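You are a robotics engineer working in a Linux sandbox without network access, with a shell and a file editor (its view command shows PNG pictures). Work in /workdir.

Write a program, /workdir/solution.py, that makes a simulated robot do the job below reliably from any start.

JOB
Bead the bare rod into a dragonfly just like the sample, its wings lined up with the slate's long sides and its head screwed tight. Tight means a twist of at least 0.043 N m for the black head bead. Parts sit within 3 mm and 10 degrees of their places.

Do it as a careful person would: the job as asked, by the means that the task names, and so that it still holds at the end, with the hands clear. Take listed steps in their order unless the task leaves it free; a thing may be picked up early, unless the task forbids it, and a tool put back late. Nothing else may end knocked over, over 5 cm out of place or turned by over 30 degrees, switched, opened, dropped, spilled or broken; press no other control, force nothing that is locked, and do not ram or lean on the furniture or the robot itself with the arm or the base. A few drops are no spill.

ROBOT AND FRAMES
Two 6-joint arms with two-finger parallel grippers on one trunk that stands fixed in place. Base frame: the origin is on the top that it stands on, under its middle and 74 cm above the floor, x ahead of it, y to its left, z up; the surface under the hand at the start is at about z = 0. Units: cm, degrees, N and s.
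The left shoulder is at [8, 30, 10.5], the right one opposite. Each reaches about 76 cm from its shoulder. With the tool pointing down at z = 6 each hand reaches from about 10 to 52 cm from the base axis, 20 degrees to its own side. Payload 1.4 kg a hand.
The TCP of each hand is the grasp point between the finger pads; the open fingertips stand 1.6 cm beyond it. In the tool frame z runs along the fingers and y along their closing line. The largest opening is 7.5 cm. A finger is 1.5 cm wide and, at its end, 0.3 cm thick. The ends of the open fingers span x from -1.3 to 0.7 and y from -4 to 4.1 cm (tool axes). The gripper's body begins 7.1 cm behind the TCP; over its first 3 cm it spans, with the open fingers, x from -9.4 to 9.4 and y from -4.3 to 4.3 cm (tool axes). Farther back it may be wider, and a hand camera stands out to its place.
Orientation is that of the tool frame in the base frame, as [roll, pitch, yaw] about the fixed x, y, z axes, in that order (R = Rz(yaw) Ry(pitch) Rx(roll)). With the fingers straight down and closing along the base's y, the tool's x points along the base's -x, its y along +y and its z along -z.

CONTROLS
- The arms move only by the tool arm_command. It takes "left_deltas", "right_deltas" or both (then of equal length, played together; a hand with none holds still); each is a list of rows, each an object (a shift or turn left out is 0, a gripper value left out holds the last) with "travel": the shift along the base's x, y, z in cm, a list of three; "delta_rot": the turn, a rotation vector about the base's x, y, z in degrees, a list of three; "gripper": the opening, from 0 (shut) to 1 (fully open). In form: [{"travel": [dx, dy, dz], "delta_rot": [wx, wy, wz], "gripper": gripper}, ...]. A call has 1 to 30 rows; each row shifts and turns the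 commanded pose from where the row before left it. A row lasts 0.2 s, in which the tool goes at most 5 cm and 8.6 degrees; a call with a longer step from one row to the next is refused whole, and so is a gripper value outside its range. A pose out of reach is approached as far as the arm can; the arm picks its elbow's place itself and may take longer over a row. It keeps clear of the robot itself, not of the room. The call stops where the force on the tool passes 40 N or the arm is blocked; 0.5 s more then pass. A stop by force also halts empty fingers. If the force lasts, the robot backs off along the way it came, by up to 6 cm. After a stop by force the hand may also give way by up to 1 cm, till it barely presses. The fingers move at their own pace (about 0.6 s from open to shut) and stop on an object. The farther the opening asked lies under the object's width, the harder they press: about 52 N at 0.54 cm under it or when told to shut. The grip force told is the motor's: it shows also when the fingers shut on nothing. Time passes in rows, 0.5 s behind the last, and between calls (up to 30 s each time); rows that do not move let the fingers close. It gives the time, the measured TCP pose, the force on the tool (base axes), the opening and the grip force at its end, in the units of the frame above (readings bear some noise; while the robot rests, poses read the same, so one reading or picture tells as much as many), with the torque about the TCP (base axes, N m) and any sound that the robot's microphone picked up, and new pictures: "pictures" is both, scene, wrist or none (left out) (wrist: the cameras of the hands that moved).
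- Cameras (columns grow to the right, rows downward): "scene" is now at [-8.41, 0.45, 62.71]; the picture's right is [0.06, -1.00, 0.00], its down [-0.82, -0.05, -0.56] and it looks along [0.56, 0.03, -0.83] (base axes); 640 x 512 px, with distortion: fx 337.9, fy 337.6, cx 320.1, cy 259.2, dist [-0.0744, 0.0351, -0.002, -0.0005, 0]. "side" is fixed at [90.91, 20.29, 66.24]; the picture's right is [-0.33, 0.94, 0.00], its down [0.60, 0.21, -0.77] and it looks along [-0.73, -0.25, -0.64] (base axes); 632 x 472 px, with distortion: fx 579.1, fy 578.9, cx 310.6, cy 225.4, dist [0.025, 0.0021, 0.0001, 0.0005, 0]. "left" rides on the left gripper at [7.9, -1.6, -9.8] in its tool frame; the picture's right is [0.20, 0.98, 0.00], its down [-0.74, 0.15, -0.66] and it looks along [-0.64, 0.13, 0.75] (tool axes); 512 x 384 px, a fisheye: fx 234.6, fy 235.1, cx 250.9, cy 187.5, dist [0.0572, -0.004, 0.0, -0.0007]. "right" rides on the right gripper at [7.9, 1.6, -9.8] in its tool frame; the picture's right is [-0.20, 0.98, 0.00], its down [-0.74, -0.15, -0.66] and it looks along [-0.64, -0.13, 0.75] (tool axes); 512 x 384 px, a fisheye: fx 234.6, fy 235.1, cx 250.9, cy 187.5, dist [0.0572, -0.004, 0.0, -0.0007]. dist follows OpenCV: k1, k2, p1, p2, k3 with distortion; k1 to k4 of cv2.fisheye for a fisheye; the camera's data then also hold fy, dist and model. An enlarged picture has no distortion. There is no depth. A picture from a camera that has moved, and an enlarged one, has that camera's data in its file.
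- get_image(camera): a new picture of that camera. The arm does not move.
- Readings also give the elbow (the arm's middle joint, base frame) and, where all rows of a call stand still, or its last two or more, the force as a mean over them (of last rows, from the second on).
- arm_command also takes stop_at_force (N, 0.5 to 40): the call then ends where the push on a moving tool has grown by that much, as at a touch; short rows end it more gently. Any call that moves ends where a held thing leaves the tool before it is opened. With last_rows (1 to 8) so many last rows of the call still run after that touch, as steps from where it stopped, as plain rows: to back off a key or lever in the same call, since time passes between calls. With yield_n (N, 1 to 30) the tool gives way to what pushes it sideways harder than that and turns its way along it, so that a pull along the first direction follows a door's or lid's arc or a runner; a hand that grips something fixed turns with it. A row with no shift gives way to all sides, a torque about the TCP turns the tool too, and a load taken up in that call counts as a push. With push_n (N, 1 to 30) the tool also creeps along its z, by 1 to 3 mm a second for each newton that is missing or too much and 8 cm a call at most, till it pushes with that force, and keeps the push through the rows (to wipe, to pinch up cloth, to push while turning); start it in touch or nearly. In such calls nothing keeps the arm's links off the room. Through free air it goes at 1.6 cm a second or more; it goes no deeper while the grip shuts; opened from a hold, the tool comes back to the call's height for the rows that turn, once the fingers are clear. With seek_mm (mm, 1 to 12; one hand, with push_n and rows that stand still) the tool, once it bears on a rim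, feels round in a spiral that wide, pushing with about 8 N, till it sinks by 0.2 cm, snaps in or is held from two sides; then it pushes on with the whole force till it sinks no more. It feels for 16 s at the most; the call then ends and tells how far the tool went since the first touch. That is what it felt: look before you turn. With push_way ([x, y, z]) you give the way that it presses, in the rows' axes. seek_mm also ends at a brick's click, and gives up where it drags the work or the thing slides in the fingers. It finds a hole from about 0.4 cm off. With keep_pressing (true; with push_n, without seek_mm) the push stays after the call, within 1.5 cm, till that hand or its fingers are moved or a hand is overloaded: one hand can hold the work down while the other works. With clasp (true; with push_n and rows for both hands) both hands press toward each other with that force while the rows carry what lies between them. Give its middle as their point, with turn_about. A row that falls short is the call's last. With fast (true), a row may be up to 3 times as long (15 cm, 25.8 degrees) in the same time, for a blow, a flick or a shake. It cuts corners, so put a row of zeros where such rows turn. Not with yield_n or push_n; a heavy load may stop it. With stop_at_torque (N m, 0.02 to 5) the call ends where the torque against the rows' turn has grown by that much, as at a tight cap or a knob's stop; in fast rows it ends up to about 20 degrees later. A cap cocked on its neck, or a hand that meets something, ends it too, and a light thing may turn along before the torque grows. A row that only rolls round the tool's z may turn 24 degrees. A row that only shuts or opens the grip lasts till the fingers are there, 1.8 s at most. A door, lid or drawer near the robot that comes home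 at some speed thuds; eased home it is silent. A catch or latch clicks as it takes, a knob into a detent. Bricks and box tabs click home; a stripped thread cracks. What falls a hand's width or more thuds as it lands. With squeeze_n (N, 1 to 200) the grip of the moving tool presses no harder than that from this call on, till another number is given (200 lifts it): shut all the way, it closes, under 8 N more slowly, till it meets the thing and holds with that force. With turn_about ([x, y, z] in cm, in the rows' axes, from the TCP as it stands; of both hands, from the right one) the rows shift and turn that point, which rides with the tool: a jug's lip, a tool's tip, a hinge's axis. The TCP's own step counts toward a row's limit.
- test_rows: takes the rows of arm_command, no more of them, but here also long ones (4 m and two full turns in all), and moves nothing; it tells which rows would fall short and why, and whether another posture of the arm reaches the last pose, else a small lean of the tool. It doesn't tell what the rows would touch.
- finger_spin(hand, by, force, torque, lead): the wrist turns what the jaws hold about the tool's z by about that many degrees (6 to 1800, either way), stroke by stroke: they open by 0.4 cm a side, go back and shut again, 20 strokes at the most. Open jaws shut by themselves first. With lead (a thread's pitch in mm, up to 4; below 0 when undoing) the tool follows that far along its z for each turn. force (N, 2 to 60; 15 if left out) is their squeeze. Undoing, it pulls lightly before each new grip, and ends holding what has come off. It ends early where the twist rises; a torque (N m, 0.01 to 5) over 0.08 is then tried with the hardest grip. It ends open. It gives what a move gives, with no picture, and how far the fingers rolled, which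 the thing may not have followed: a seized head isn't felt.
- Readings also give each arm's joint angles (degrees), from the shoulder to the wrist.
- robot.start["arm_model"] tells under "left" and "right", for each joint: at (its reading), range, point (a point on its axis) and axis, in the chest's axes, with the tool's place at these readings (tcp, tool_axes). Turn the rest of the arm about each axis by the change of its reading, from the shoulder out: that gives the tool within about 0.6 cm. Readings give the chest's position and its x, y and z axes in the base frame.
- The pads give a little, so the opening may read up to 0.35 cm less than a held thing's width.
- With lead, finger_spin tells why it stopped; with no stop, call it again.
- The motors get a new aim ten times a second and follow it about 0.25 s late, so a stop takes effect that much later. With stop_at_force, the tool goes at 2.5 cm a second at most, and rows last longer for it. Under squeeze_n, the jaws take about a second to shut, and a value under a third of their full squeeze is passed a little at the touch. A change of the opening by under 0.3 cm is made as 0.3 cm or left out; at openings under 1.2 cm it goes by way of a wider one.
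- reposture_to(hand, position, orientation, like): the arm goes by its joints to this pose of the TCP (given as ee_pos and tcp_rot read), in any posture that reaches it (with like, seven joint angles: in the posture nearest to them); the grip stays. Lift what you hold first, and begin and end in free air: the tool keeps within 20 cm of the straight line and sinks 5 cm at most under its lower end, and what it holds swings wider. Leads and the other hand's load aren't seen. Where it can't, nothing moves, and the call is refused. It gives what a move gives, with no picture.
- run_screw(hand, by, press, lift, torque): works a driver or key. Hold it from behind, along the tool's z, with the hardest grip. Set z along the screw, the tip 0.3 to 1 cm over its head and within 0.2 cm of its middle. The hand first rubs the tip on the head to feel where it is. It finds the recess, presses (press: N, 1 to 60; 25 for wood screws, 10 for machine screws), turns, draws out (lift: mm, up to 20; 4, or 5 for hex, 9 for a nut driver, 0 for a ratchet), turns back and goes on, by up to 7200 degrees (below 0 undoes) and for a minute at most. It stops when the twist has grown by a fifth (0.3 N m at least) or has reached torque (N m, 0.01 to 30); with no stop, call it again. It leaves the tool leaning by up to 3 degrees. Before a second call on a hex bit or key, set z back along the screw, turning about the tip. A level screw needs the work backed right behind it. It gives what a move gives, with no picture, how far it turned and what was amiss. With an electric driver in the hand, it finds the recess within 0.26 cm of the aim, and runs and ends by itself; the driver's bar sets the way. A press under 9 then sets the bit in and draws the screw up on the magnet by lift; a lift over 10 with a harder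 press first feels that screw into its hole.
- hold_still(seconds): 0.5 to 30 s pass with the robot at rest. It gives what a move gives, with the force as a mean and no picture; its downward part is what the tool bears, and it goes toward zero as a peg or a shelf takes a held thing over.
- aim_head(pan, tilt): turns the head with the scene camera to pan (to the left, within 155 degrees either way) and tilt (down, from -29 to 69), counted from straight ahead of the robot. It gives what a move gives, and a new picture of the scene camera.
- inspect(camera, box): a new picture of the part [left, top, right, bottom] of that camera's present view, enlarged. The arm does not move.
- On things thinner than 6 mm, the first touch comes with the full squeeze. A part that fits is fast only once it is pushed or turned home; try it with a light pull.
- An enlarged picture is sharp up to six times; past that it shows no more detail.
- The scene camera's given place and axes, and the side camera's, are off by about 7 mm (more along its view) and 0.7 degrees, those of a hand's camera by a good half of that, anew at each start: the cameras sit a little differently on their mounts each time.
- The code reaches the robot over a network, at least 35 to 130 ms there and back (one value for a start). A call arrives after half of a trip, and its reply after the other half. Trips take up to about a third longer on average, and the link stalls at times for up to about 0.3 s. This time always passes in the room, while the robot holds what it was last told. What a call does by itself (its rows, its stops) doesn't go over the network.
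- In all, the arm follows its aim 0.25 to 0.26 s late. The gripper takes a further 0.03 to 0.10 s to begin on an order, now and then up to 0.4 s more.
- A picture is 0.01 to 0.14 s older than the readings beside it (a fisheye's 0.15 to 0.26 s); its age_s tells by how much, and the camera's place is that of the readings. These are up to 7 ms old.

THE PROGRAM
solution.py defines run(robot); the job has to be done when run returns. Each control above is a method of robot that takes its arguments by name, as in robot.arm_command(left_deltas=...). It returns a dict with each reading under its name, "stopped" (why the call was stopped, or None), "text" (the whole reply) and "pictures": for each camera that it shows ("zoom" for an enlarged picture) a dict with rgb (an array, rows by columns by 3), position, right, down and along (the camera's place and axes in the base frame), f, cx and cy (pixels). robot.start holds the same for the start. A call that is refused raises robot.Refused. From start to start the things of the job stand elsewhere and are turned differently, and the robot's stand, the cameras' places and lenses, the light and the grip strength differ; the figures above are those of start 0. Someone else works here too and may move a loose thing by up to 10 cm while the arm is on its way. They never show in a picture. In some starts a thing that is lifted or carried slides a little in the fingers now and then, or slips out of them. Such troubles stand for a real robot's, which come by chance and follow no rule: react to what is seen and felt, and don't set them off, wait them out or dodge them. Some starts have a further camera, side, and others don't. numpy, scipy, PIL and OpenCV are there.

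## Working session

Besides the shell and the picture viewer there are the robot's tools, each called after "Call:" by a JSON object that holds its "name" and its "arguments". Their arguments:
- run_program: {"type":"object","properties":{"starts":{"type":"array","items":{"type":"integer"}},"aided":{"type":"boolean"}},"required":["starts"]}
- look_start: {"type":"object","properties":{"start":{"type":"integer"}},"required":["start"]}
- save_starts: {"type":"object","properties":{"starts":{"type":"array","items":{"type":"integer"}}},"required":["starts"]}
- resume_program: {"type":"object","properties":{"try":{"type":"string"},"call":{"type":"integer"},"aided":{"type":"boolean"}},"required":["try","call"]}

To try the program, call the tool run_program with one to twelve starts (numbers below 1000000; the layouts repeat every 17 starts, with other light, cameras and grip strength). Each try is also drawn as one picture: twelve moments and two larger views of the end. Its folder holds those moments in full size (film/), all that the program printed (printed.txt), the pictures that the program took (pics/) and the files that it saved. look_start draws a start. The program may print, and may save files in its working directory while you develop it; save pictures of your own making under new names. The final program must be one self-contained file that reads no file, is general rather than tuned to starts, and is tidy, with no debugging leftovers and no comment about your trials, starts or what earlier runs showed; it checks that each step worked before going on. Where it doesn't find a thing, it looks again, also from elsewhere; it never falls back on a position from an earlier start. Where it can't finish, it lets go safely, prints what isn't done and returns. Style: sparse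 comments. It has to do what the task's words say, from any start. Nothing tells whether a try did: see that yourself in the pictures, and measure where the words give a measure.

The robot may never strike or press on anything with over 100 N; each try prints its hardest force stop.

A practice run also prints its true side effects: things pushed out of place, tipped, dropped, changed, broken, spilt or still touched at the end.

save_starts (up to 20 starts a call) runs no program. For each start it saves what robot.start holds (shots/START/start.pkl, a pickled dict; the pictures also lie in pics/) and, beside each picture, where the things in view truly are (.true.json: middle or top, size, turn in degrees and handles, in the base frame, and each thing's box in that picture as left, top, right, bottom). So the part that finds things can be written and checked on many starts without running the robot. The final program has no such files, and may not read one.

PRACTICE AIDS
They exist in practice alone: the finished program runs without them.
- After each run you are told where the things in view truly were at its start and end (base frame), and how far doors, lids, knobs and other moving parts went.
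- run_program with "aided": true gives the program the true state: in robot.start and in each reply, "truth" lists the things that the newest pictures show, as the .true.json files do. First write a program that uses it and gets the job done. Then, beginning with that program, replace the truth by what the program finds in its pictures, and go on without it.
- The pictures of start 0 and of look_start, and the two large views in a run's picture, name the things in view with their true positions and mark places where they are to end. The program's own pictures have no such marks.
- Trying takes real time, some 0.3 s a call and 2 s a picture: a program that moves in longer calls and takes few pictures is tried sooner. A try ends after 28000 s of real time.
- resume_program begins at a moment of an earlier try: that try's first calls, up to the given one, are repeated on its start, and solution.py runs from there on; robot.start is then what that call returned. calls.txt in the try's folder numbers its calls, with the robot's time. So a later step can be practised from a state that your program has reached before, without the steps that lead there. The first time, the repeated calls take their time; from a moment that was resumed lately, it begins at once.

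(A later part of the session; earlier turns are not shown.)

```bash
cd /workdir; python3 -c "
import json,glob,pickle
for s in range(17):
    seen={}
    for f in sorted(glob.glob(f'shots/{s}/pics/*.true.json')):
        for t in json.load(open(f))['things']:
            seen[(t['name'],tuple(t['centre']))]=t
    d=pickle.load(open(f'shots/{s}/start.pkl','rb'))
    print('==',s,list(d['pictures']),d['head pan, tilt'],d['pictures']['scene']['position'],d['left_ee_pos'],d['right_ee_pos'],d['chest position'])
    for k,t in sorted(seen.items()): print('  ',t['name'],t['centre'],t['size'],t['yaw'],t['tilt'],t['foot_top_z'],[x for x in t if x not in('name','centre','size','yaw','tilt','foot_top_z','box')] or '')
"
```

```text
== 0 ['scene', 'right', 'left', 'side'] [3.4, 55.7] [-8.41  0.45 62.71] [39.74, 29.42, 11.45] [39.81, -29.45, 12.21] [-0.01, 0.0, 10.5]
   black head bead [49.8, -7.9, 2.0] [2.2, 2.1, 2.0] 129.0 0 [1.0, 3.0] 
   blue bead [20.8, -9.1, 0.7] [1.5, 1.5, 1.4] -78.0 0 [0.0, 1.4] 
   blue bead [30.2, 15.1, 1.7] [1.5, 1.5, 1.4] 86.0 0 [1.0, 2.4] 
   cream bead board [37.5, 6.5, 1.5] [62.0, 29.0, 2.9] 0.0 0 [0.0, 2.9] 
   gold spacer bead [30.6, 23.4, 0.5] [1.8, 1.8, 1.0] 61.0 180 [0.0, 1.0] 
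   gold spacer bead [57.0, -9.4, 0.5] [1.8, 1.8, 1.0] -136.0 0 [0.0, 1.0] 
   green bead [15.2, -8.9, 0.7] [1.5, 1.5, 1.4] 28.0 0 [0.0, 1.4] 
   green bead [30.1, -5.1, 1.7] [1.5, 1.5, 1.4] 141.0 0 [1.0, 2.4] 
   large teal bead [11.3, 6.5, 1.8] [2.2, 2.2, 1.6] 95.0 0 [1.0, 2.6] 
   orange bead [28.3, 9.4, 1.7] [1.7, 1.7, 1.4] -74.0 0 [1.0, 2.4] 
   pink wing pair [20.5, 10.5, 2.4] [10.8, 1.5, 2.3] 0.0 0 [1.3, 3.6] 
   purple bead [34.8, 16.5, 1.8] [1.3, 1.3, 1.6] -140.0 0 [1.0, 2.6] 
   sample dragonfly [54.0, 15.5, 10.2] [12.9, 8.0, 18.4] 0.0 0 [1.0, 19.4] 
   slate rod stand [37.5, 5.5, 9.5] [11.0, 8.0, 17.0] 0.0 0 [1.0, 18.0] 
   white wing pair [20.5, 16.0, 3.5] [12.9, 1.5, 2.2] 0.0 0 [2.4, 4.6] 
   yellow bead [54.0, 4.0, 1.7] [1.5, 1.5, 1.4] 0.0 0 [1.0, 2.4] 
== 1 ['scene', 'right', 'left', 'side'] [6.3, 56.2] [-8.5   0.82 62.64] [39.81, 29.41, 11.54] [39.76, -29.51, 12.25] [0.01, -0.0, 10.5]
   black head bead [43.8, -4.1, 2.0] [2.2, 2.1, 2.0] 54.0 0 [1.0, 3.0] 
   blue bead [10.1, 15.6, 1.7] [1.5, 1.5, 1.4] 46.0 0 [1.0, 2.4] 
   blue bead [58.8, 8.8, 1.7] [1.5, 1.5, 1.4] 8.0 0 [1.0, 2.4] 
   cream bead board [39.1, 6.0, 1.5] [62.0, 29.0, 2.9] 0.0 0 [0.0, 2.9] 
   gold spacer bead [30.6, 10.3, 1.5] [1.8, 1.8, 1.0] 116.0 0 [1.0, 2.0] 
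   gold spacer bead [64.8, 5.1, 1.5] [1.8, 1.8, 1.0] -20.0 0 [1.0, 2.0] 
   green bead [13.3, -0.4, 1.7] [1.5, 1.5, 1.4] 10.0 0 [1.0, 2.4] 
   green bead [47.7, -7.0, 1.7] [1.5, 1.5, 1.4] 65.0 0 [1.0, 2.4] 
   large teal bead [34.8, -7.7, 1.8] [2.2, 2.2, 1.6] -147.0 0 [1.0, 2.6] 
   orange bead [17.9, 5.3, 1.7] [1.7, 1.7, 1.4] 166.0 0 [1.0, 2.4] 
   pink wing pair [22.1, 10.2, 2.4] [10.8, 1.5, 2.3] 0.0 0 [1.3, 3.6] 
   purple bead [41.4, 17.6, 1.8] [1.3, 1.3, 1.6] 8.0 0 [1.0, 2.6] 
   sample dragonfly [55.7, 14.9, 10.2] [12.9, 8.0, 18.4] 0.0 0 [1.0, 19.4] 
   slate rod stand [39.1, 5.0, 9.5] [11.0, 8.0, 17.0] 0.0 0 [1.0, 18.0] 
   white wing pair [22.2, 15.7, 3.5] [12.9, 1.5, 2.2] 0.0 0 [2.4, 4.6] 
   yellow bead [55.6, 3.4, 1.7] [1.5, 1.5, 1.4] 0.0 0 [1.0, 2.4] 
== 2 ['scene', 'right', 'left', 'side'] [21.4, 52.5] [-8.59  2.9  63.14] [39.7, 29.4, 11.38] [39.79, -29.41, 12.19] [-0.01, -0.01, 10.5]
   black head bead [46.4, -6.9, 2.0] [2.2, 2.1, 2.0] 126.0 0 [1.0, 3.0] 
   blue bead [17.8, 6.9, 1.7] [1.5, 1.5, 1.4] -101.0 0 [1.0, 2.4] 
   blue bead [37.6, -0.7, 1.7] [1.5, 1.5, 1.4] -18.0 0 [1.0, 2.4] 
   cream bead board [37.5, 6.5, 1.5] [62.0, 29.0, 2.9] 0.0 0 [0.0, 2.9] 
   gold spacer bead [27.4, 3.3, 1.5] [1.8, 1.8, 1.0] -46.0 0 [1.0, 2.0] 
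   gold spacer bead [71.3, 4.5, 0.5] [1.8, 1.8, 1.0] -130.0 180 [0.0, 1.0] 
   green bead [17.9, -5.0, 1.7] [1.5, 1.5, 1.4] 30.0 0 [1.0, 2.4] 
   green bead [53.2, -5.6, 1.7] [1.5, 1.5, 1.4] 130.0 0 [1.0, 2.4] 
   large teal bead [25.6, -5.5, 1.8] [2.2, 2.2, 1.6] 95.0 0 [1.0, 2.6] 
   orange bead [52.7, 8.1, 1.7] [1.7, 1.7, 1.4] -111.0 0 [1.0, 2.4] 
   pink wing pair [38.3, 13.8, 2.2] [10.8, 1.5, 2.3] 10.0 0 [1.0, 3.3] 
   purple bead [56.3, 7.4, 1.8] [1.3, 1.3, 1.6] -149.0 0 [1.0, 2.6] 
   sample dragonfly [54.0, 15.5, 10.2] [12.9, 8.0, 18.4] 0.0 0 [1.0, 19.4] 
   slate rod stand [37.5, 5.5, 9.5] [11.0, 8.0, 17.0] 0.0 0 [1.0, 18.0] 
   white wing pair [20.5, 16.0, 3.5] [12.9, 1.5, 2.2] 0.0 0 [2.4, 4.6] 
   yellow bead [54.0, 4.0, 1.7] [1.5, 1.5, 1.4] 0.0 0 [1.0, 2.4] 
== 3 ['scene', 'right', 'left', 'side'] [19.1, 50.3] [-8.26  2.69 63.44] [39.79, 29.4, 11.59] [39.81, -29.48, 12.31] [-0.01, 0.02, 10.51]
   black head bead [41.4, -4.2, 2.0] [2.2, 2.1, 2.0] -11.0 0 [1.0, 3.0] 
   blue bead [13.0, -0.4, 1.7] [1.5, 1.5, 1.4] -92.0 0 [1.0, 2.4] 
   blue bead [42.7, 14.4, 1.7] [1.5, 1.5, 1.4] 86.0 0 [1.0, 2.4] 
   cream bead board [37.5, 6.5, 1.5] [62.0, 29.0, 2.9] 0.0 0 [0.0, 2.9] 
   gold spacer bead [33.8, 17.3, 1.5] [1.8, 1.8, 1.0] 12.0 0 [1.0, 2.0] 
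   gold spacer bead [65.4, 3.2, 1.5] [1.8, 1.8, 1.0] -44.0 0 [1.0, 2.0] 
   green bead [33.4, -11.2, 0.7] [1.5, 1.5, 1.4] 27.0 180 [0.0, 1.4] 
   green bead [51.0, -2.8, 1.7] [1.5, 1.5, 1.4] -74.0 0 [1.0, 2.4] 
   large teal bead [28.6, -12.3, 0.8] [2.2, 2.2, 1.6] 150.0 180 [0.0, 1.6] 
   orange bead [26.2, 9.2, 1.7] [1.7, 1.7, 1.4] -17.0 0 [1.0, 2.4] 
   pink wing pair [21.7, 20.9, 1.7] [10.8, 1.5, 2.3] -165.0 7 [-0.2, 3.5] 
   purple bead [43.7, 18.4, 1.8] [1.3, 1.3, 1.6] -24.0 0 [1.0, 2.6] 
   sample dragonfly [54.0, 15.5, 10.2] [12.9, 8.0, 18.4] 0.0 0 [1.0, 19.4] 
   slate rod stand [37.5, 5.5, 9.5] [11.0, 8.0, 17.0] 0.0 0 [1.0, 18.0] 
   white wing pair [20.5, 16.0, 3.5] [12.9, 1.5, 2.2] 0.0 0 [2.4, 4.6] 
   yellow bead [54.0, 4.0, 1.7] [1.5, 1.5, 1.4] 0.0 0 [1.0, 2.4] 
== 4 ['scene', 'right', 'left', 'side'] [18.0, 61.4] [-9.45  2.13 61.98] [39.8, 29.43, 11.56] [39.78, -29.45, 12.25] [-0.01, 0.01, 10.5]
   black head bead [52.8, -3.0, 2.0] [2.2, 2.1, 2.0] -123.0 0 [1.0, 3.0] 
   blue bead [15.3, 14.6, 1.7] [1.5, 1.5, 1.4] -75.0 0 [1.0, 2.4] 
   blue bead [47.5, 17.1, 1.7] [1.5, 1.5, 1.4] 76.0 0 [1.0, 2.4] 
   cream bead board [42.2, 5.5, 1.5] [62.0, 29.0, 2.9] 2.0 0 [0.0, 2.9] 
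   gold spacer bead [34.2, 2.5, 1.5] [1.8, 1.8, 1.0] -126.0 0 [1.0, 2.0] 
   gold spacer bead [48.9, -11.5, 0.5] [1.8, 1.8, 1.0] -136.0 180 [0.0, 1.0] 
   green bead [23.2, -8.2, 1.7] [1.5, 1.5, 1.4] 167.0 0 [1.0, 2.4] 
   green bead [63.1, 0.1, 1.7] [1.5, 1.5, 1.4] -98.0 0 [1.0, 2.4] 
   large teal bead [42.2, -6.9, 1.8] [2.2, 2.2, 1.6] 155.0 0 [1.0, 2.6] 
   orange bead [32.1, 22.7, 0.7] [1.7, 1.7, 1.4] 14.0 180 [0.0, 1.4] 
   pink wing pair [22.4, 6.8, 2.2] [10.8, 1.5, 2.3] 20.0 0 [1.0, 3.3] 
   purple bead [61.8, 5.0, 1.8] [1.3, 1.3, 1.6] 117.0 0 [1.0, 2.6] 
   red bead [27.0, -3.1, 1.7] [1.5, 1.5, 1.4] 2.0 0 [1.0, 2.4] 
   sample dragonfly [58.3, 15.1, 10.2] [12.9, 8.0, 18.4] 2.0 0 [1.0, 19.4] 
   slate rod stand [42.2, 4.5, 9.5] [11.0, 8.0, 17.0] 2.0 0 [1.0, 18.0] 
   white wing pair [24.8, 14.4, 3.5] [12.9, 1.5, 2.2] 2.0 0 [2.4, 4.6] 
== 5 ['scene', 'right', 'left', 'side'] [3.2, 53.9] [-8.21  0.43 62.94] [39.76, 29.4, 11.43] [39.8, -29.45, 12.2] [0.0, 0.01, 10.49]
   black head bead [23.4, 9.2, 1.0] [2.2, 2.1, 2.0] 70.0 0 [0.0, 2.0] 
   blue bead [35.5, 6.8, 1.7] [1.5, 1.5, 1.4] 139.0 0 [1.0, 2.4] 
   blue bead [41.4, -20.6, 1.7] [1.5, 1.5, 1.4] 91.0 0 [1.0, 2.4] 
   cream bead board [42.5, -6.5, 1.5] [62.0, 29.0, 2.9] 180.0 0 [0.0, 2.9] 
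   gold spacer bead [13.9, -8.2, 1.5] [1.8, 1.8, 1.0] -59.0 0 [1.0, 2.0] 
   gold spacer bead [53.2, -7.1, 1.5] [1.8, 1.8, 1.0] -34.0 0 [1.0, 2.0] 
   green bead [40.3, 2.1, 1.7] [1.5, 1.5, 1.4] 132.0 0 [1.0, 2.4] 
   green bead [65.5, -6.0, 1.7] [1.5, 1.5, 1.4] -5.0 0 [1.0, 2.4] 
   large teal bead [28.2, 5.8, 1.8] [2.2, 2.2, 1.6] -56.0 0 [1.0, 2.6] 
   orange bead [43.6, -16.1, 1.7] [1.7, 1.7, 1.4] 19.0 0 [1.0, 2.4] 
   pink wing pair [64.8, -22.6, 1.7] [10.8, 1.5, 2.3] 45.0 7 [-0.2, 3.5] 
   purple bead [35.7, -14.5, 1.8] [1.3, 1.3, 1.6] 127.0 0 [1.0, 2.6] 
   sample dragonfly [26.0, -15.5, 10.2] [12.9, 8.0, 18.4] 180.0 0 [1.0, 19.4] 
   slate rod stand [42.5, -5.5, 9.5] [11.0, 8.0, 17.0] -180.0 0 [1.0, 18.0] 
   white wing pair [59.5, -16.0, 3.5] [12.9, 1.5, 2.2] 180.0 0 [2.4, 4.6] 
   yellow bead [26.0, -4.0, 1.7] [1.5, 1.5, 1.4] 180.0 0 [1.0, 2.4] 
== 6 ['scene', 'right', 'left', 'side'] [5.2, 47.4] [-7.55  0.77 63.87] [39.76, 29.48, 11.47] [39.78, -29.5, 12.22] [0.0, -0.0, 10.51]
   black head bead [74.9, 2.5, 1.0] [2.2, 2.1, 2.0] 85.0 0 [0.0, 2.0] 
   blue bead [17.3, 0.4, 1.7] [1.5, 1.5, 1.4] -5.0 0 [1.0, 2.4] 
   blue bead [35.7, 12.7, 1.7] [1.5, 1.5, 1.4] -1.0 0 [1.0, 2.4] 
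   cream bead board [42.5, 6.5, 1.5] [62.0, 29.0, 2.9] 0.0 0 [0.0, 2.9] 
   gold spacer bead [41.1, 19.9, 1.5] [1.8, 1.8, 1.0] -67.0 0 [1.0, 2.0] 
   gold spacer bead [63.0, -10.8, 0.5] [1.8, 1.8, 1.0] 111.0 180 [0.0, 1.0] 
   green bead [38.0, -4.3, 1.7] [1.5, 1.5, 1.4] 31.0 0 [1.0, 2.4] 
   green bead [45.5, -6.4, 1.7] [1.5, 1.5, 1.4] -176.0 0 [1.0, 2.4] 
   large teal bead [42.2, -1.1, 1.8] [2.2, 2.2, 1.6] 97.0 0 [1.0, 2.6] 
   orange bead [35.2, 22.9, 0.7] [1.7, 1.7, 1.4] 34.0 0 [0.0, 1.4] 
   pink wing pair [25.5, 10.5, 2.4] [10.8, 1.5, 2.3] 0.0 0 [1.3, 3.6] 
   purple bead [44.6, 14.7, 1.8] [1.3, 1.3, 1.6] 111.0 0 [1.0, 2.6] 
   red bead [27.0, -1.5, 1.7] [1.5, 1.5, 1.4] 0.0 0 [1.0, 2.4] 
   sample dragonfly [59.0, 15.5, 10.2] [12.9, 8.0, 18.4] 0.0 0 [1.0, 19.4] 
   slate rod stand [42.5, 5.5, 9.5] [11.0, 8.0, 17.0] 0.0 0 [1.0, 18.0] 
   white wing pair [25.5, 16.0, 3.5] [12.9, 1.5, 2.2] 0.0 0 [2.4, 4.6] 
== 7 ['scene', 'right', 'left', 'side'] [13.0, 58.0] [-8.87  1.64 62.39] [39.76, 29.48, 11.12] [39.74, -29.4, 12.24] [-0.01, -0.01, 10.51]
   black head bead [66.6, 7.6, 2.0] [2.2, 2.1, 2.0] -153.0 0 [1.0, 3.0] 
   blue bead [18.3, -4.8, 1.7] [1.5, 1.5, 1.4] -59.0 0 [1.0, 2.4] 
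   blue bead [41.1, 18.4, 1.7] [1.5, 1.5, 1.4] 90.0 0 [1.0, 2.4] 
   cream bead board [37.6, 6.3, 1.5] [62.0, 29.0, 2.9] -1.0 0 [0.0, 2.9] 
   gold spacer bead [39.7, -1.9, 1.5] [1.8, 1.8, 1.0] 20.0 0 [1.0, 2.0] 
   gold spacer bead [46.0, 7.0, 1.5] [1.8, 1.8, 1.0] 23.0 0 [1.0, 2.0] 
   green bead [39.4, -6.8, 1.7] [1.5, 1.5, 1.4] -68.0 0 [1.0, 2.4] 
   green bead [52.4, 0.2, 1.7] [1.5, 1.5, 1.4] -84.0 0 [1.0, 2.4] 
   large teal bead [10.2, 1.3, 1.8] [2.2, 2.2, 1.6] 133.0 0 [1.0, 2.6] 
   orange bead [30.2, 11.8, 1.7] [1.7, 1.7, 1.4] -165.0 0 [1.0, 2.4] 
   pink wing pair [33.8, 19.9, 1.7] [10.8, 1.5, 2.3] -52.0 7 [-0.2, 3.5] 
   purple bead [50.1, 7.2, 1.8] [1.3, 1.3, 1.6] 61.0 0 [1.0, 2.6] 
   sample dragonfly [54.3, 14.9, 10.2] [12.9, 8.0, 18.4] -1.0 0 [1.0, 19.4] 
   slate rod stand [37.6, 5.3, 9.5] [11.0, 8.0, 17.0] -1.0 0 [1.0, 18.0] 
   white wing pair [20.8, 16.1, 3.5] [12.9, 1.5, 2.2] -1.0 0 [2.4, 4.6] 
   yellow bead [54.0, 3.4, 1.7] [1.5, 1.5, 1.4] -1.0 0 [1.0, 2.4] 
== 8 ['scene', 'right', 'left', 'side'] [8.5, 59.1] [-8.88  1.07 62.26] [39.82, 29.46, 11.36] [39.79, -29.51, 12.16] [-0.0, 0.01, 10.51]
   black head bead [54.4, -4.1, 2.0] [2.2, 2.1, 2.0] 156.0 0 [1.0, 3.0] 
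   blue bead [20.2, 2.3, 1.7] [1.5, 1.5, 1.4] -113.0 0 [1.0, 2.4] 
   blue bead [31.1, -4.8, 1.7] [1.5, 1.5, 1.4] 133.0 0 [1.0, 2.4] 
   cream bead board [37.5, 6.5, 1.5] [62.0, 29.0, 2.9] 0.0 0 [0.0, 2.9] 
   gold spacer bead [32.1, 16.7, 1.5] [1.8, 1.8, 1.0] 67.0 0 [1.0, 2.0] 
   gold spacer bead [37.6, -6.1, 1.5] [1.8, 1.8, 1.0] 100.0 0 [1.0, 2.0] 
   green bead [14.1, -2.0, 1.7] [1.5, 1.5, 1.4] -82.0 0 [1.0, 2.4] 
   green bead [47.4, -3.8, 1.7] [1.5, 1.5, 1.4] 31.0 0 [1.0, 2.4] 
   large teal bead [15.8, -7.3, 1.8] [2.2, 2.2, 1.6] -92.0 0 [1.0, 2.6] 
   orange bead [48.2, 8.1, 1.7] [1.7, 1.7, 1.4] 5.0 0 [1.0, 2.4] 
   pink wing pair [38.7, 21.1, 1.7] [10.8, 1.5, 2.3] 127.0 7 [-0.2, 3.5] 
   purple bead [57.1, 4.2, 1.8] [1.3, 1.3, 1.6] -143.0 0 [1.0, 2.6] 
   sample dragonfly [54.0, 15.5, 10.2] [12.9, 8.0, 18.4] 0.0 0 [1.0, 19.4] 
   slate rod stand [37.5, 5.5, 9.5] [11.0, 8.0, 17.0] 0.0 0 [1.0, 18.0] 
   white wing pair [20.5, 16.0, 3.5] [12.9, 1.5, 2.2] 0.0 0 [2.4, 4.6] 
   yellow bead [54.0, 4.0, 1.7] [1.5, 1.5, 1.4] 0.0 0 [1.0, 2.4] 
== 9 ['scene', 'right', 'left', 'side'] [13.3, 52.4] [-8.24  1.83 63.15] [39.74, 29.37, 11.43] [39.76, -29.5, 12.2] [-0.0, -0.02, 10.51]
   black head bead [47.3, 0.5, 2.0] [2.2, 2.1, 2.0] 114.0 0 [1.0, 3.0] 
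   blue bead [8.1, 12.5, 1.7] [1.5, 1.5, 1.4] -81.0 0 [1.0, 2.4] 
   blue bead [40.5, 18.7, 1.7] [1.5, 1.5, 1.4] -61.0 0 [1.0, 2.4] 
   cream bead board [37.5, 6.5, 1.5] [62.0, 29.0, 2.9] 0.0 0 [0.0, 2.9] 
   gold spacer bead [21.4, 18.8, 1.5] [1.8, 1.8, 1.0] 80.0 0 [1.0, 2.0] 
   gold spacer bead [25.6, -9.4, 0.5] [1.8, 1.8, 1.0] -103.0 0 [0.0, 1.0] 
   green bead [35.1, -7.5, 1.7] [1.5, 1.5, 1.4] -48.0 0 [1.0, 2.4] 
   green bead [58.6, -3.3, 1.7] [1.5, 1.5, 1.4] 166.0 0 [1.0, 2.4] 
   large teal bead [30.4, -9.2, 1.1] [2.2, 2.2, 1.6] -35.0 32 [-0.4, 2.6] 
   orange bead [46.5, 5.4, 1.7] [1.7, 1.7, 1.4] 72.0 0 [1.0, 2.4] 
   pink wing pair [23.5, 23.0, 1.2] [10.8, 1.5, 2.3] 179.0 0 [0.0, 2.3] 
   purple bead [40.8, 12.6, 1.8] [1.3, 1.3, 1.6] 51.0 0 [1.0, 2.6] 
   sample dragonfly [54.0, 15.5, 10.2] [12.9, 8.0, 18.4] 0.0 0 [1.0, 19.4] 
   slate rod stand [37.5, 5.5, 9.5] [11.0, 8.0, 17.0] 0.0 0 [1.0, 18.0] 
   white wing pair [20.5, 16.0, 3.5] [12.9, 1.5, 2.2] 0.0 0 [2.4, 4.6] 
   yellow bead [54.0, 4.0, 1.7] [1.5, 1.5, 1.4] 0.0 0 [1.0, 2.4] 
== 10 ['scene', 'right', 'left', 'side'] [-4.2, 60.4] [-9.   -0.51 62.09] [39.77, 29.49, 11.46] [39.84, -29.47, 12.18] [0.0, 0.0, 10.49]
   black head bead [45.2, -11.1, 1.0] [2.2, 2.1, 2.0] -33.0 180 [0.0, 2.0] 
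   blue bead [14.1, 4.0, 1.7] [1.5, 1.5, 1.4] -58.0 0 [1.0, 2.4] 
   blue bead [29.9, 15.6, 1.7] [1.5, 1.5, 1.4] -123.0 0 [1.0, 2.4] 
   cream bead board [37.5, 6.5, 1.5] [62.0, 29.0, 2.9] 0.0 0 [0.0, 2.9] 
   gold spacer bead [32.7, -9.3, 0.5] [1.8, 1.8, 1.0] -55.0 0 [0.0, 1.0] 
   gold spacer bead [37.9, 12.5, 1.5] [1.8, 1.8, 1.0] -178.0 0 [1.0, 2.0] 
   green bead [18.7, -12.1, 0.7] [1.5, 1.5, 1.4] 9.0 90 [-0.3, 1.7] 
   green bead [67.6, 8.0, 1.7] [1.5, 1.5, 1.4] 75.0 0 [1.0, 2.4] 
   large teal bead [55.9, -5.3, 1.8] [2.2, 2.2, 1.6] -107.0 0 [1.0, 2.6] 
   orange bead [28.4, 3.4, 1.7] [1.7, 1.7, 1.4] -87.0 0 [1.0, 2.4] 
   pink wing pair [20.5, 10.5, 2.4] [10.8, 1.5, 2.3] 0.0 0 [1.3, 3.6] 
   purple bead [36.1, 20.6, 1.8] [1.3, 1.3, 1.6] -37.0 0 [1.0, 2.6] 
   sample dragonfly [54.0, 15.5, 10.2] [12.9, 8.0, 18.4] 0.0 0 [1.0, 19.4] 
   slate rod stand [37.5, 5.5, 9.5] [11.0, 8.0, 17.0] 0.0 0 [1.0, 18.0] 
   white wing pair [20.5, 16.0, 3.5] [12.9, 1.5, 2.2] 0.0 0 [2.4, 4.6] 
   yellow bead [54.0, 4.0, 1.7] [1.5, 1.5, 1.4] 0.0 0 [1.0, 2.4] 
== 11 ['scene', 'right', 'left', 'side'] [4.5, 55.9] [-8.45  0.6  62.68] [39.73, 29.5, 11.51] [39.85, -29.42, 12.24] [-0.01, -0.0, 10.48]
   black head bead [64.2, -10.1, 1.0] [2.2, 2.1, 2.0] 10.0 90 [0.0, 2.1] 
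   blue bead [23.2, -8.7, 1.7] [1.5, 1.5, 1.4] -174.0 0 [1.0, 2.4] 
   blue bead [46.7, 17.1, 1.7] [1.5, 1.5, 1.4] 39.0 0 [1.0, 2.4] 
   cream bead board [43.1, 5.9, 1.5] [62.0, 29.0, 2.9] 2.0 0 [0.0, 2.9] 
   gold spacer bead [21.0, 23.0, 0.5] [1.8, 1.8, 1.0] -115.0 180 [0.0, 1.0] 
   gold spacer bead [32.6, -8.1, 1.5] [1.8, 1.8, 1.0] -129.0 0 [1.0, 2.0] 
   green bead [14.2, 11.3, 1.7] [1.5, 1.5, 1.4] -71.0 0 [1.0, 2.4] 
   green bead [41.8, -13.4, 0.7] [1.5, 1.5, 1.4] -179.0 90 [-0.3, 1.7] 
   large teal bead [52.9, -2.0, 1.8] [2.2, 2.2, 1.6] -174.0 0 [1.0, 2.6] 
   orange bead [36.8, 12.4, 1.7] [1.7, 1.7, 1.4] -146.0 0 [1.0, 2.4] 
   pink wing pair [38.8, 21.2, 1.7] [10.8, 1.5, 2.3] -144.0 7 [-0.2, 3.5] 
   purple bead [62.1, 8.0, 1.8] [1.3, 1.3, 1.6] -154.0 0 [1.0, 2.6] 
   red bead [27.9, -2.6, 1.7] [1.5, 1.5, 1.4] 2.0 0 [1.0, 2.4] 
   sample dragonfly [59.4, 15.4, 10.2] [12.9, 8.0, 18.4] 2.0 0 [1.0, 19.4] 
   slate rod stand [43.2, 4.9, 9.5] [11.0, 8.0, 17.0] 2.0 0 [1.0, 18.0] 
   white wing pair [25.9, 14.8, 3.5] [12.9, 1.5, 2.2] 2.0 0 [2.4, 4.6] 
== 12 ['scene', 'right', 'left', 'side'] [-10.6, 53.9] [-8.33 -1.44 62.93] [39.75, 29.48, 10.46] [39.81, -29.44, 12.11] [-0.01, -0.01, 10.51]
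   black head bead [41.9, -2.7, 2.0] [2.2, 2.1, 2.0] 0.0 0 [1.0, 3.0] 
   blue bead [25.2, -8.0, 1.7] [1.5, 1.5, 1.4] 63.0 0 [1.0, 2.4] 
   blue bead [36.4, 17.5, 1.7] [1.5, 1.5, 1.4] -91.0 0 [1.0, 2.4] 
   cream bead board [39.9, 6.3, 1.5] [62.0, 29.0, 2.9] 0.0 0 [0.0, 2.9] 
   gold spacer bead [17.8, 1.5, 1.5] [1.8, 1.8, 1.0] 118.0 0 [1.0, 2.0] 
   gold spacer bead [57.8, -2.0, 1.5] [1.8, 1.8, 1.0] -132.0 0 [1.0, 2.0] 
   green bead [16.3, -5.1, 1.7] [1.5, 1.5, 1.4] 14.0 0 [1.0, 2.4] 
   green bead [53.6, -7.7, 1.7] [1.5, 1.5, 1.4] -25.0 0 [1.0, 2.4] 
   large teal bead [37.0, -7.3, 1.8] [2.2, 2.2, 1.6] -108.0 0 [1.0, 2.6] 
   orange bead [31.1, 7.8, 1.7] [1.7, 1.7, 1.4] 161.0 0 [1.0, 2.4] 
   pink wing pair [22.9, 10.3, 2.4] [10.8, 1.5, 2.3] 0.0 0 [1.3, 3.6] 
   purple bead [46.9, 12.4, 1.8] [1.3, 1.3, 1.6] -116.0 0 [1.0, 2.6] 
   sample dragonfly [56.4, 15.2, 10.2] [12.9, 8.0, 18.4] 0.0 0 [1.0, 19.4] 
   slate rod stand [39.9, 5.3, 9.5] [11.0, 8.0, 17.0] 0.0 0 [1.0, 18.0] 
   white wing pair [22.9, 15.8, 3.5] [12.9, 1.5, 2.2] 0.0 0 [2.4, 4.6] 
   yellow bead [56.4, 3.7, 1.7] [1.5, 1.5, 1.4] 0.0 0 [1.0, 2.4] 
== 13 ['scene', 'right', 'left', 'side'] [-6.2, 57.8] [-8.7  -0.79 62.42] [39.79, 29.48, 11.06] [39.76, -29.51, 12.21] [0.0, -0.01, 10.5]
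   black head bead [40.7, -5.9, 2.0] [2.2, 2.1, 2.0] 101.0 0 [1.0, 3.0] 
   blue bead [26.8, -5.4, 1.7] [1.5, 1.5, 1.4] 42.0 0 [1.0, 2.4] 
   blue bead [42.7, 23.8, 0.7] [1.5, 1.5, 1.4] -150.0 90 [-0.3, 1.7] 
   cream bead board [38.6, 5.5, 1.5] [62.0, 29.0, 2.9] 0.0 0 [0.0, 2.9] 
   gold spacer bead [30.8, -4.2, 1.5] [1.8, 1.8, 1.0] -11.0 0 [1.0, 2.0] 
   gold spacer bead [32.6, 18.5, 1.5] [1.8, 1.8, 1.0] -175.0 0 [1.0, 2.0] 
   green bead [21.5, -12.0, 0.7] [1.5, 1.5, 1.4] 63.0 180 [0.0, 1.4] 
   green bead [62.1, 2.7, 1.7] [1.5, 1.5, 1.4] -18.0 0 [1.0, 2.4] 
   large teal bead [36.0, -4.3, 1.8] [2.2, 2.2, 1.6] -127.0 0 [1.0, 2.6] 
   orange bead [28.2, 5.4, 1.7] [1.7, 1.7, 1.4] -130.0 0 [1.0, 2.4] 
   pink wing pair [35.6, 12.1, 2.2] [10.8, 1.5, 2.3] 168.0 0 [1.0, 3.3] 
   purple bead [59.6, 8.2, 1.8] [1.3, 1.3, 1.6] 88.0 0 [1.0, 2.6] 
   sample dragonfly [55.2, 14.3, 10.2] [12.9, 8.0, 18.4] 0.0 0 [1.0, 19.4] 
   slate rod stand [38.6, 4.5, 9.5] [11.0, 8.0, 17.0] 0.0 0 [1.0, 18.0] 
   white wing pair [21.7, 15.1, 3.5] [12.9, 1.5, 2.2] 0.0 0 [2.4, 4.6] 
   yellow bead [55.1, 2.8, 1.7] [1.5, 1.5, 1.4] 0.0 0 [1.0, 2.4] 
== 14 ['scene', 'right', 'left', 'side'] [27.3, 58.4] [-9.54  3.33 62.35] [39.74, 29.4, 11.56] [39.81, -29.43, 12.28] [-0.01, 0.0, 10.49]
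   black head bead [35.0, -1.0, 2.0] [2.2, 2.1, 2.0] 87.0 0 [1.0, 3.0] 
   blue bead [12.0, 9.8, 1.7] [1.5, 1.5, 1.4] -131.0 0 [1.0, 2.4] 
   blue bead [31.9, 23.0, 0.7] [1.5, 1.5, 1.4] 138.0 0 [0.0, 1.4] 
   cream bead board [37.5, 6.5, 1.5] [62.0, 29.0, 2.9] 0.0 0 [0.0, 2.9] 
   gold spacer bead [19.6, 6.4, 1.5] [1.8, 1.8, 1.0] -44.0 0 [1.0, 2.0] 
   gold spacer bead [64.4, 8.8, 1.5] [1.8, 1.8, 1.0] 40.0 0 [1.0, 2.0] 
   green bead [15.6, -9.8, 0.7] [1.5, 1.5, 1.4] 128.0 180 [0.0, 1.4] 
   green bead [67.8, 4.1, 1.7] [1.5, 1.5, 1.4] -59.0 0 [1.0, 2.4] 
   large teal bead [12.0, 5.9, 1.8] [2.2, 2.2, 1.6] 102.0 0 [1.0, 2.6] 
   orange bead [36.7, 18.9, 1.7] [1.7, 1.7, 1.4] -121.0 0 [1.0, 2.4] 
   pink wing pair [18.0, 21.4, 1.7] [10.8, 1.5, 2.3] 21.0 7 [-0.2, 3.5] 
   purple bead [33.9, 13.3, 1.8] [1.3, 1.3, 1.6] -33.0 0 [1.0, 2.6] 
   sample dragonfly [54.0, 15.5, 10.2] [12.9, 8.0, 18.4] 0.0 0 [1.0, 19.4] 
   slate rod stand [37.5, 5.5, 9.5] [11.0, 8.0, 17.0] 0.0 0 [1.0, 18.0] 
   white wing pair [20.5, 16.0, 3.5] [12.9, 1.5, 2.2] 0.0 0 [2.4, 4.6] 
   yellow bead [54.0, 4.0, 1.7] [1.5, 1.5, 1.4] 0.0 0 [1.0, 2.4] 
== 15 ['scene', 'right', 'left', 'side'] [-10.3, 50.8] [-7.99 -1.47 63.37] [39.75, 29.43, 10.49] [39.81, -29.5, 12.31] [-0.0, -0.01, 10.5]
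   black head bead [34.5, -14.9, 1.0] [2.2, 2.1, 2.0] -68.0 0 [0.0, 2.0] 
   blue bead [26.6, -9.7, 0.7] [1.5, 1.5, 1.4] 91.0 0 [0.0, 1.4] 
   blue bead [41.3, 19.7, 1.7] [1.5, 1.5, 1.4] 14.0 0 [1.0, 2.4] 
   cream bead board [37.5, 6.5, 1.5] [62.0, 29.0, 2.9] 0.0 0 [0.0, 2.9] 
   gold spacer bead [36.6, 21.9, 0.8] [1.8, 1.8, 1.0] 179.0 90 [-0.3, 2.0] 
   gold spacer bead [66.3, 4.6, 1.5] [1.8, 1.8, 1.0] 175.0 0 [1.0, 2.0] 
   green bead [18.5, -1.2, 1.7] [1.5, 1.5, 1.4] -66.0 0 [1.0, 2.4] 
   green bead [56.6, -9.4, 0.7] [1.5, 1.5, 1.4] 75.0 0 [0.0, 1.4] 
   large teal bead [15.0, -6.8, 1.8] [2.2, 2.2, 1.6] 138.0 0 [1.0, 2.6] 
   orange bead [42.3, 14.7, 1.7] [1.7, 1.7, 1.4] 94.0 0 [1.0, 2.4] 
   pink wing pair [18.8, 21.3, 1.2] [10.8, 1.5, 2.3] -179.0 0 [0.0, 2.3] 
   purple bead [45.9, 8.8, 1.8] [1.3, 1.3, 1.6] -9.0 0 [1.0, 2.6] 
   sample dragonfly [54.0, 15.5, 10.2] [12.9, 8.0, 18.4] 0.0 0 [1.0, 19.4] 
   slate rod stand [37.5, 5.5, 9.5] [11.0, 8.0, 17.0] 0.0 0 [1.0, 18.0] 
   white wing pair [20.5, 16.0, 3.5] [12.9, 1.5, 2.2] 0.0 0 [2.4, 4.6] 
   yellow bead [54.0, 4.0, 1.7] [1.5, 1.5, 1.4] 0.0 0 [1.0, 2.4] 
== 16 ['scene', 'right', 'left', 'side'] [3.1, 54.6] [-8.29  0.42 62.85] [39.82, 29.43, 11.52] [39.79, -29.45, 12.2] [0.01, 0.01, 10.5]
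   black head bead [60.3, -8.0, 2.0] [2.2, 2.1, 2.0] -163.0 0 [1.0, 3.0] 
   blue bead [14.1, 3.4, 1.7] [1.5, 1.5, 1.4] 146.0 0 [1.0, 2.4] 
   blue bead [23.8, 7.7, 1.7] [1.5, 1.5, 1.4] 54.0 0 [1.0, 2.4] 
   cream bead board [40.0, 7.1, 1.5] [62.0, 29.0, 2.9] -3.0 0 [0.0, 2.9] 
   gold spacer bead [48.3, 9.1, 1.5] [1.8, 1.8, 1.0] 18.0 0 [1.0, 2.0] 
   gold spacer bead [69.1, -1.7, 1.5] [1.8, 1.8, 1.0] -39.0 0 [1.0, 2.0] 
   green bead [23.2, -7.3, 0.7] [1.5, 1.5, 1.4] 92.0 0 [0.0, 1.4] 
   green bead [37.9, -1.2, 1.7] [1.5, 1.5, 1.4] -42.0 0 [1.0, 2.4] 
   large teal bead [32.1, -3.9, 1.8] [2.2, 2.2, 1.6] 69.0 0 [1.0, 2.6] 
   orange bead [38.0, 13.4, 1.7] [1.7, 1.7, 1.4] -20.0 0 [1.0, 2.4] 
   pink wing pair [30.7, 9.2, 2.2] [10.8, 1.5, 2.3] 104.0 0 [1.0, 3.3] 
   purple bead [54.4, 9.1, 1.8] [1.3, 1.3, 1.6] 5.0 0 [1.0, 2.6] 
   sample dragonfly [56.9, 15.3, 10.2] [12.9, 8.0, 18.4] -3.0 0 [1.0, 19.4] 
   slate rod stand [39.9, 6.1, 9.5] [11.0, 8.0, 17.0] -3.0 0 [1.0, 18.0] 
   white wing pair [23.5, 17.5, 3.5] [12.9, 1.5, 2.2] -3.0 0 [2.4, 4.6] 
   yellow bead [56.3, 3.8, 1.7] [1.5, 1.5, 1.4] -3.0 0 [1.0, 2.4] 
```

```bash
cd /workdir; mkdir -p v; python3 -c "
from PIL import Image
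im=Image.open('shots/0/pics/000_scene.png').crop((190,120,390,400)).resize((1000,1400),Image.BICUBIC); im.save('v/a.png')
im=Image.open('shots/0/pics/000_side.png').crop((160,190,480,472)).resize((1280,1128),Image.BICUBIC); im.save('v/b.png')
"
```

```text
(no output)
```

View /workdir/v/a.png

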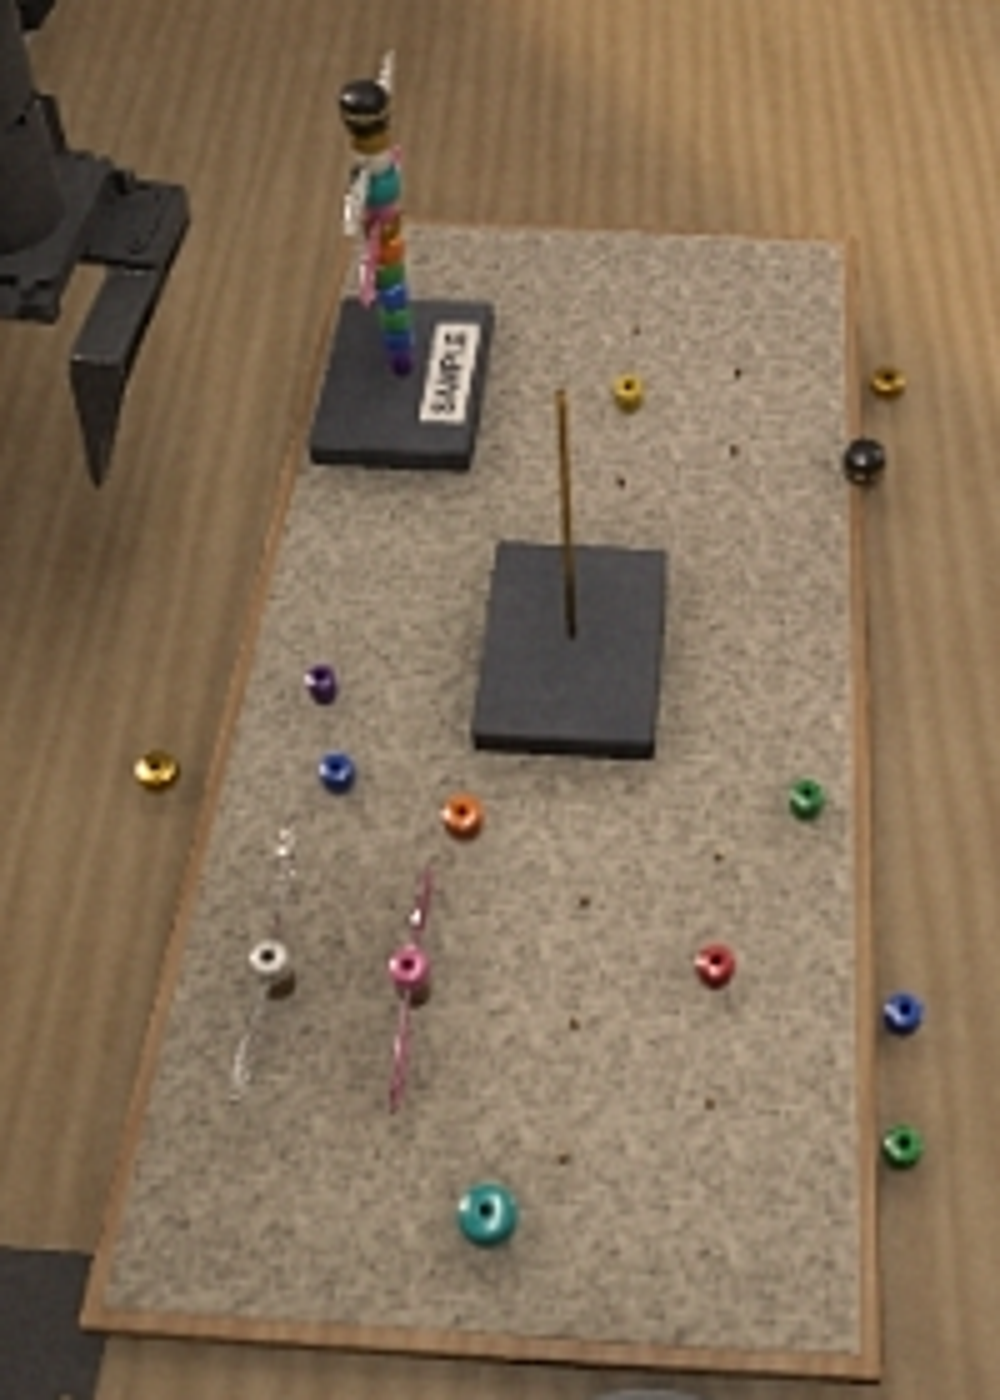

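View /workdir/v/b.png

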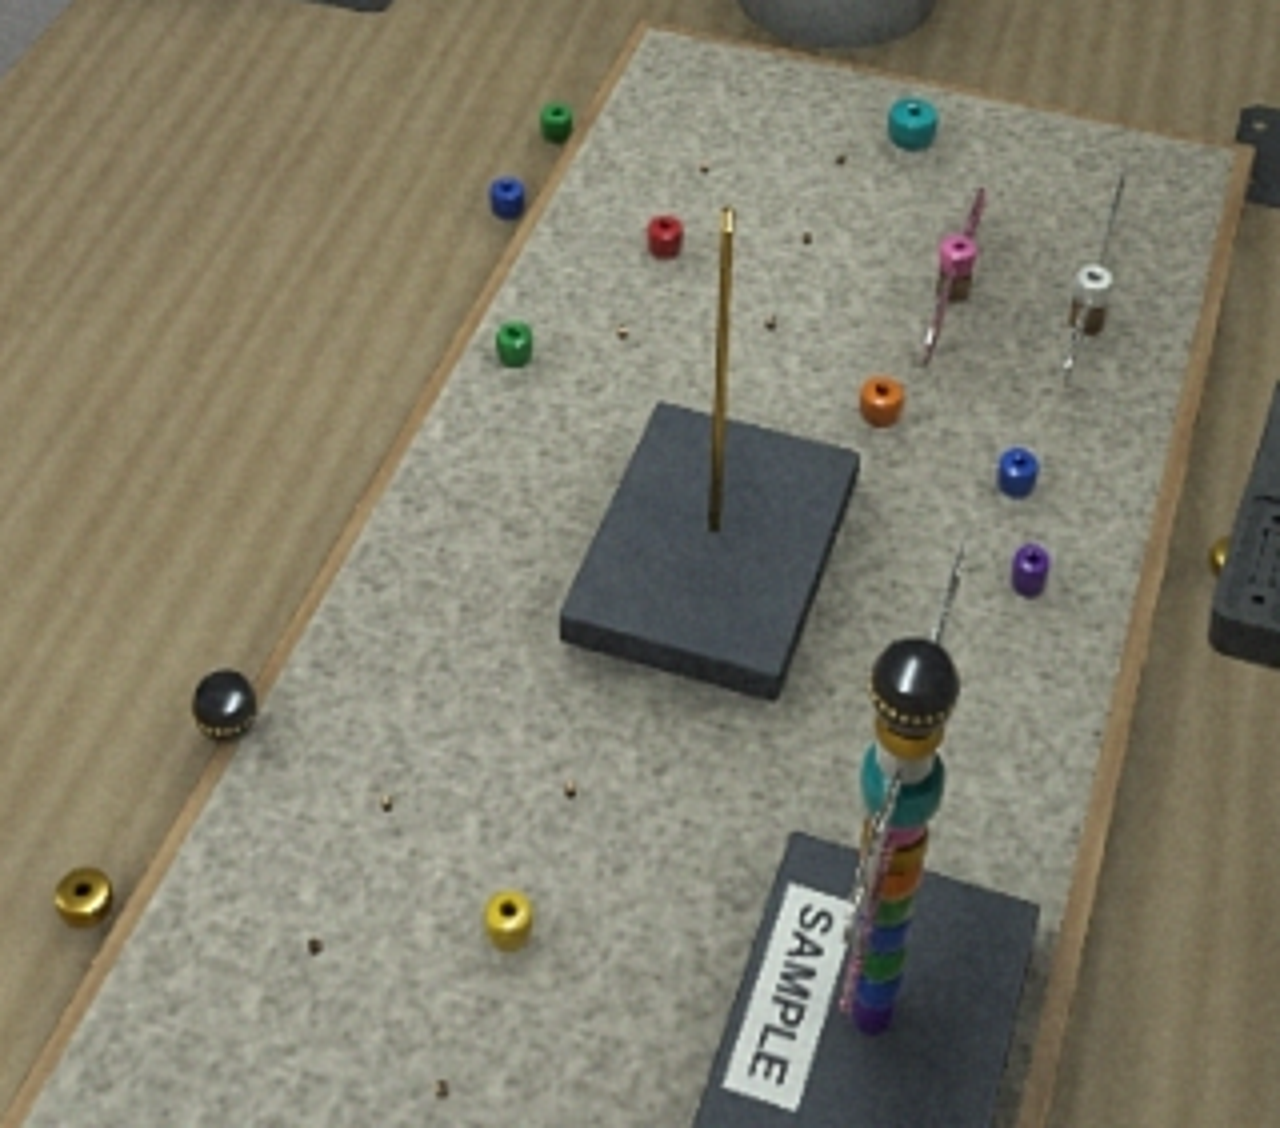

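```bash
cd /workdir; python3 -c "
from PIL import Image
for k,ss in enumerate([range(1,7),range(7,13),range(13,17)]):
    W=Image.new('RGB',(640*3,512*2))
    for i,s in enumerate(ss):
        W.paste(Image.open(f'shots/{s}/pics/000_scene.png'),(640*(i%3),512*(i//3)))
    W.save(f'v/m{k}.png')
"
```

```text
(no output)
```

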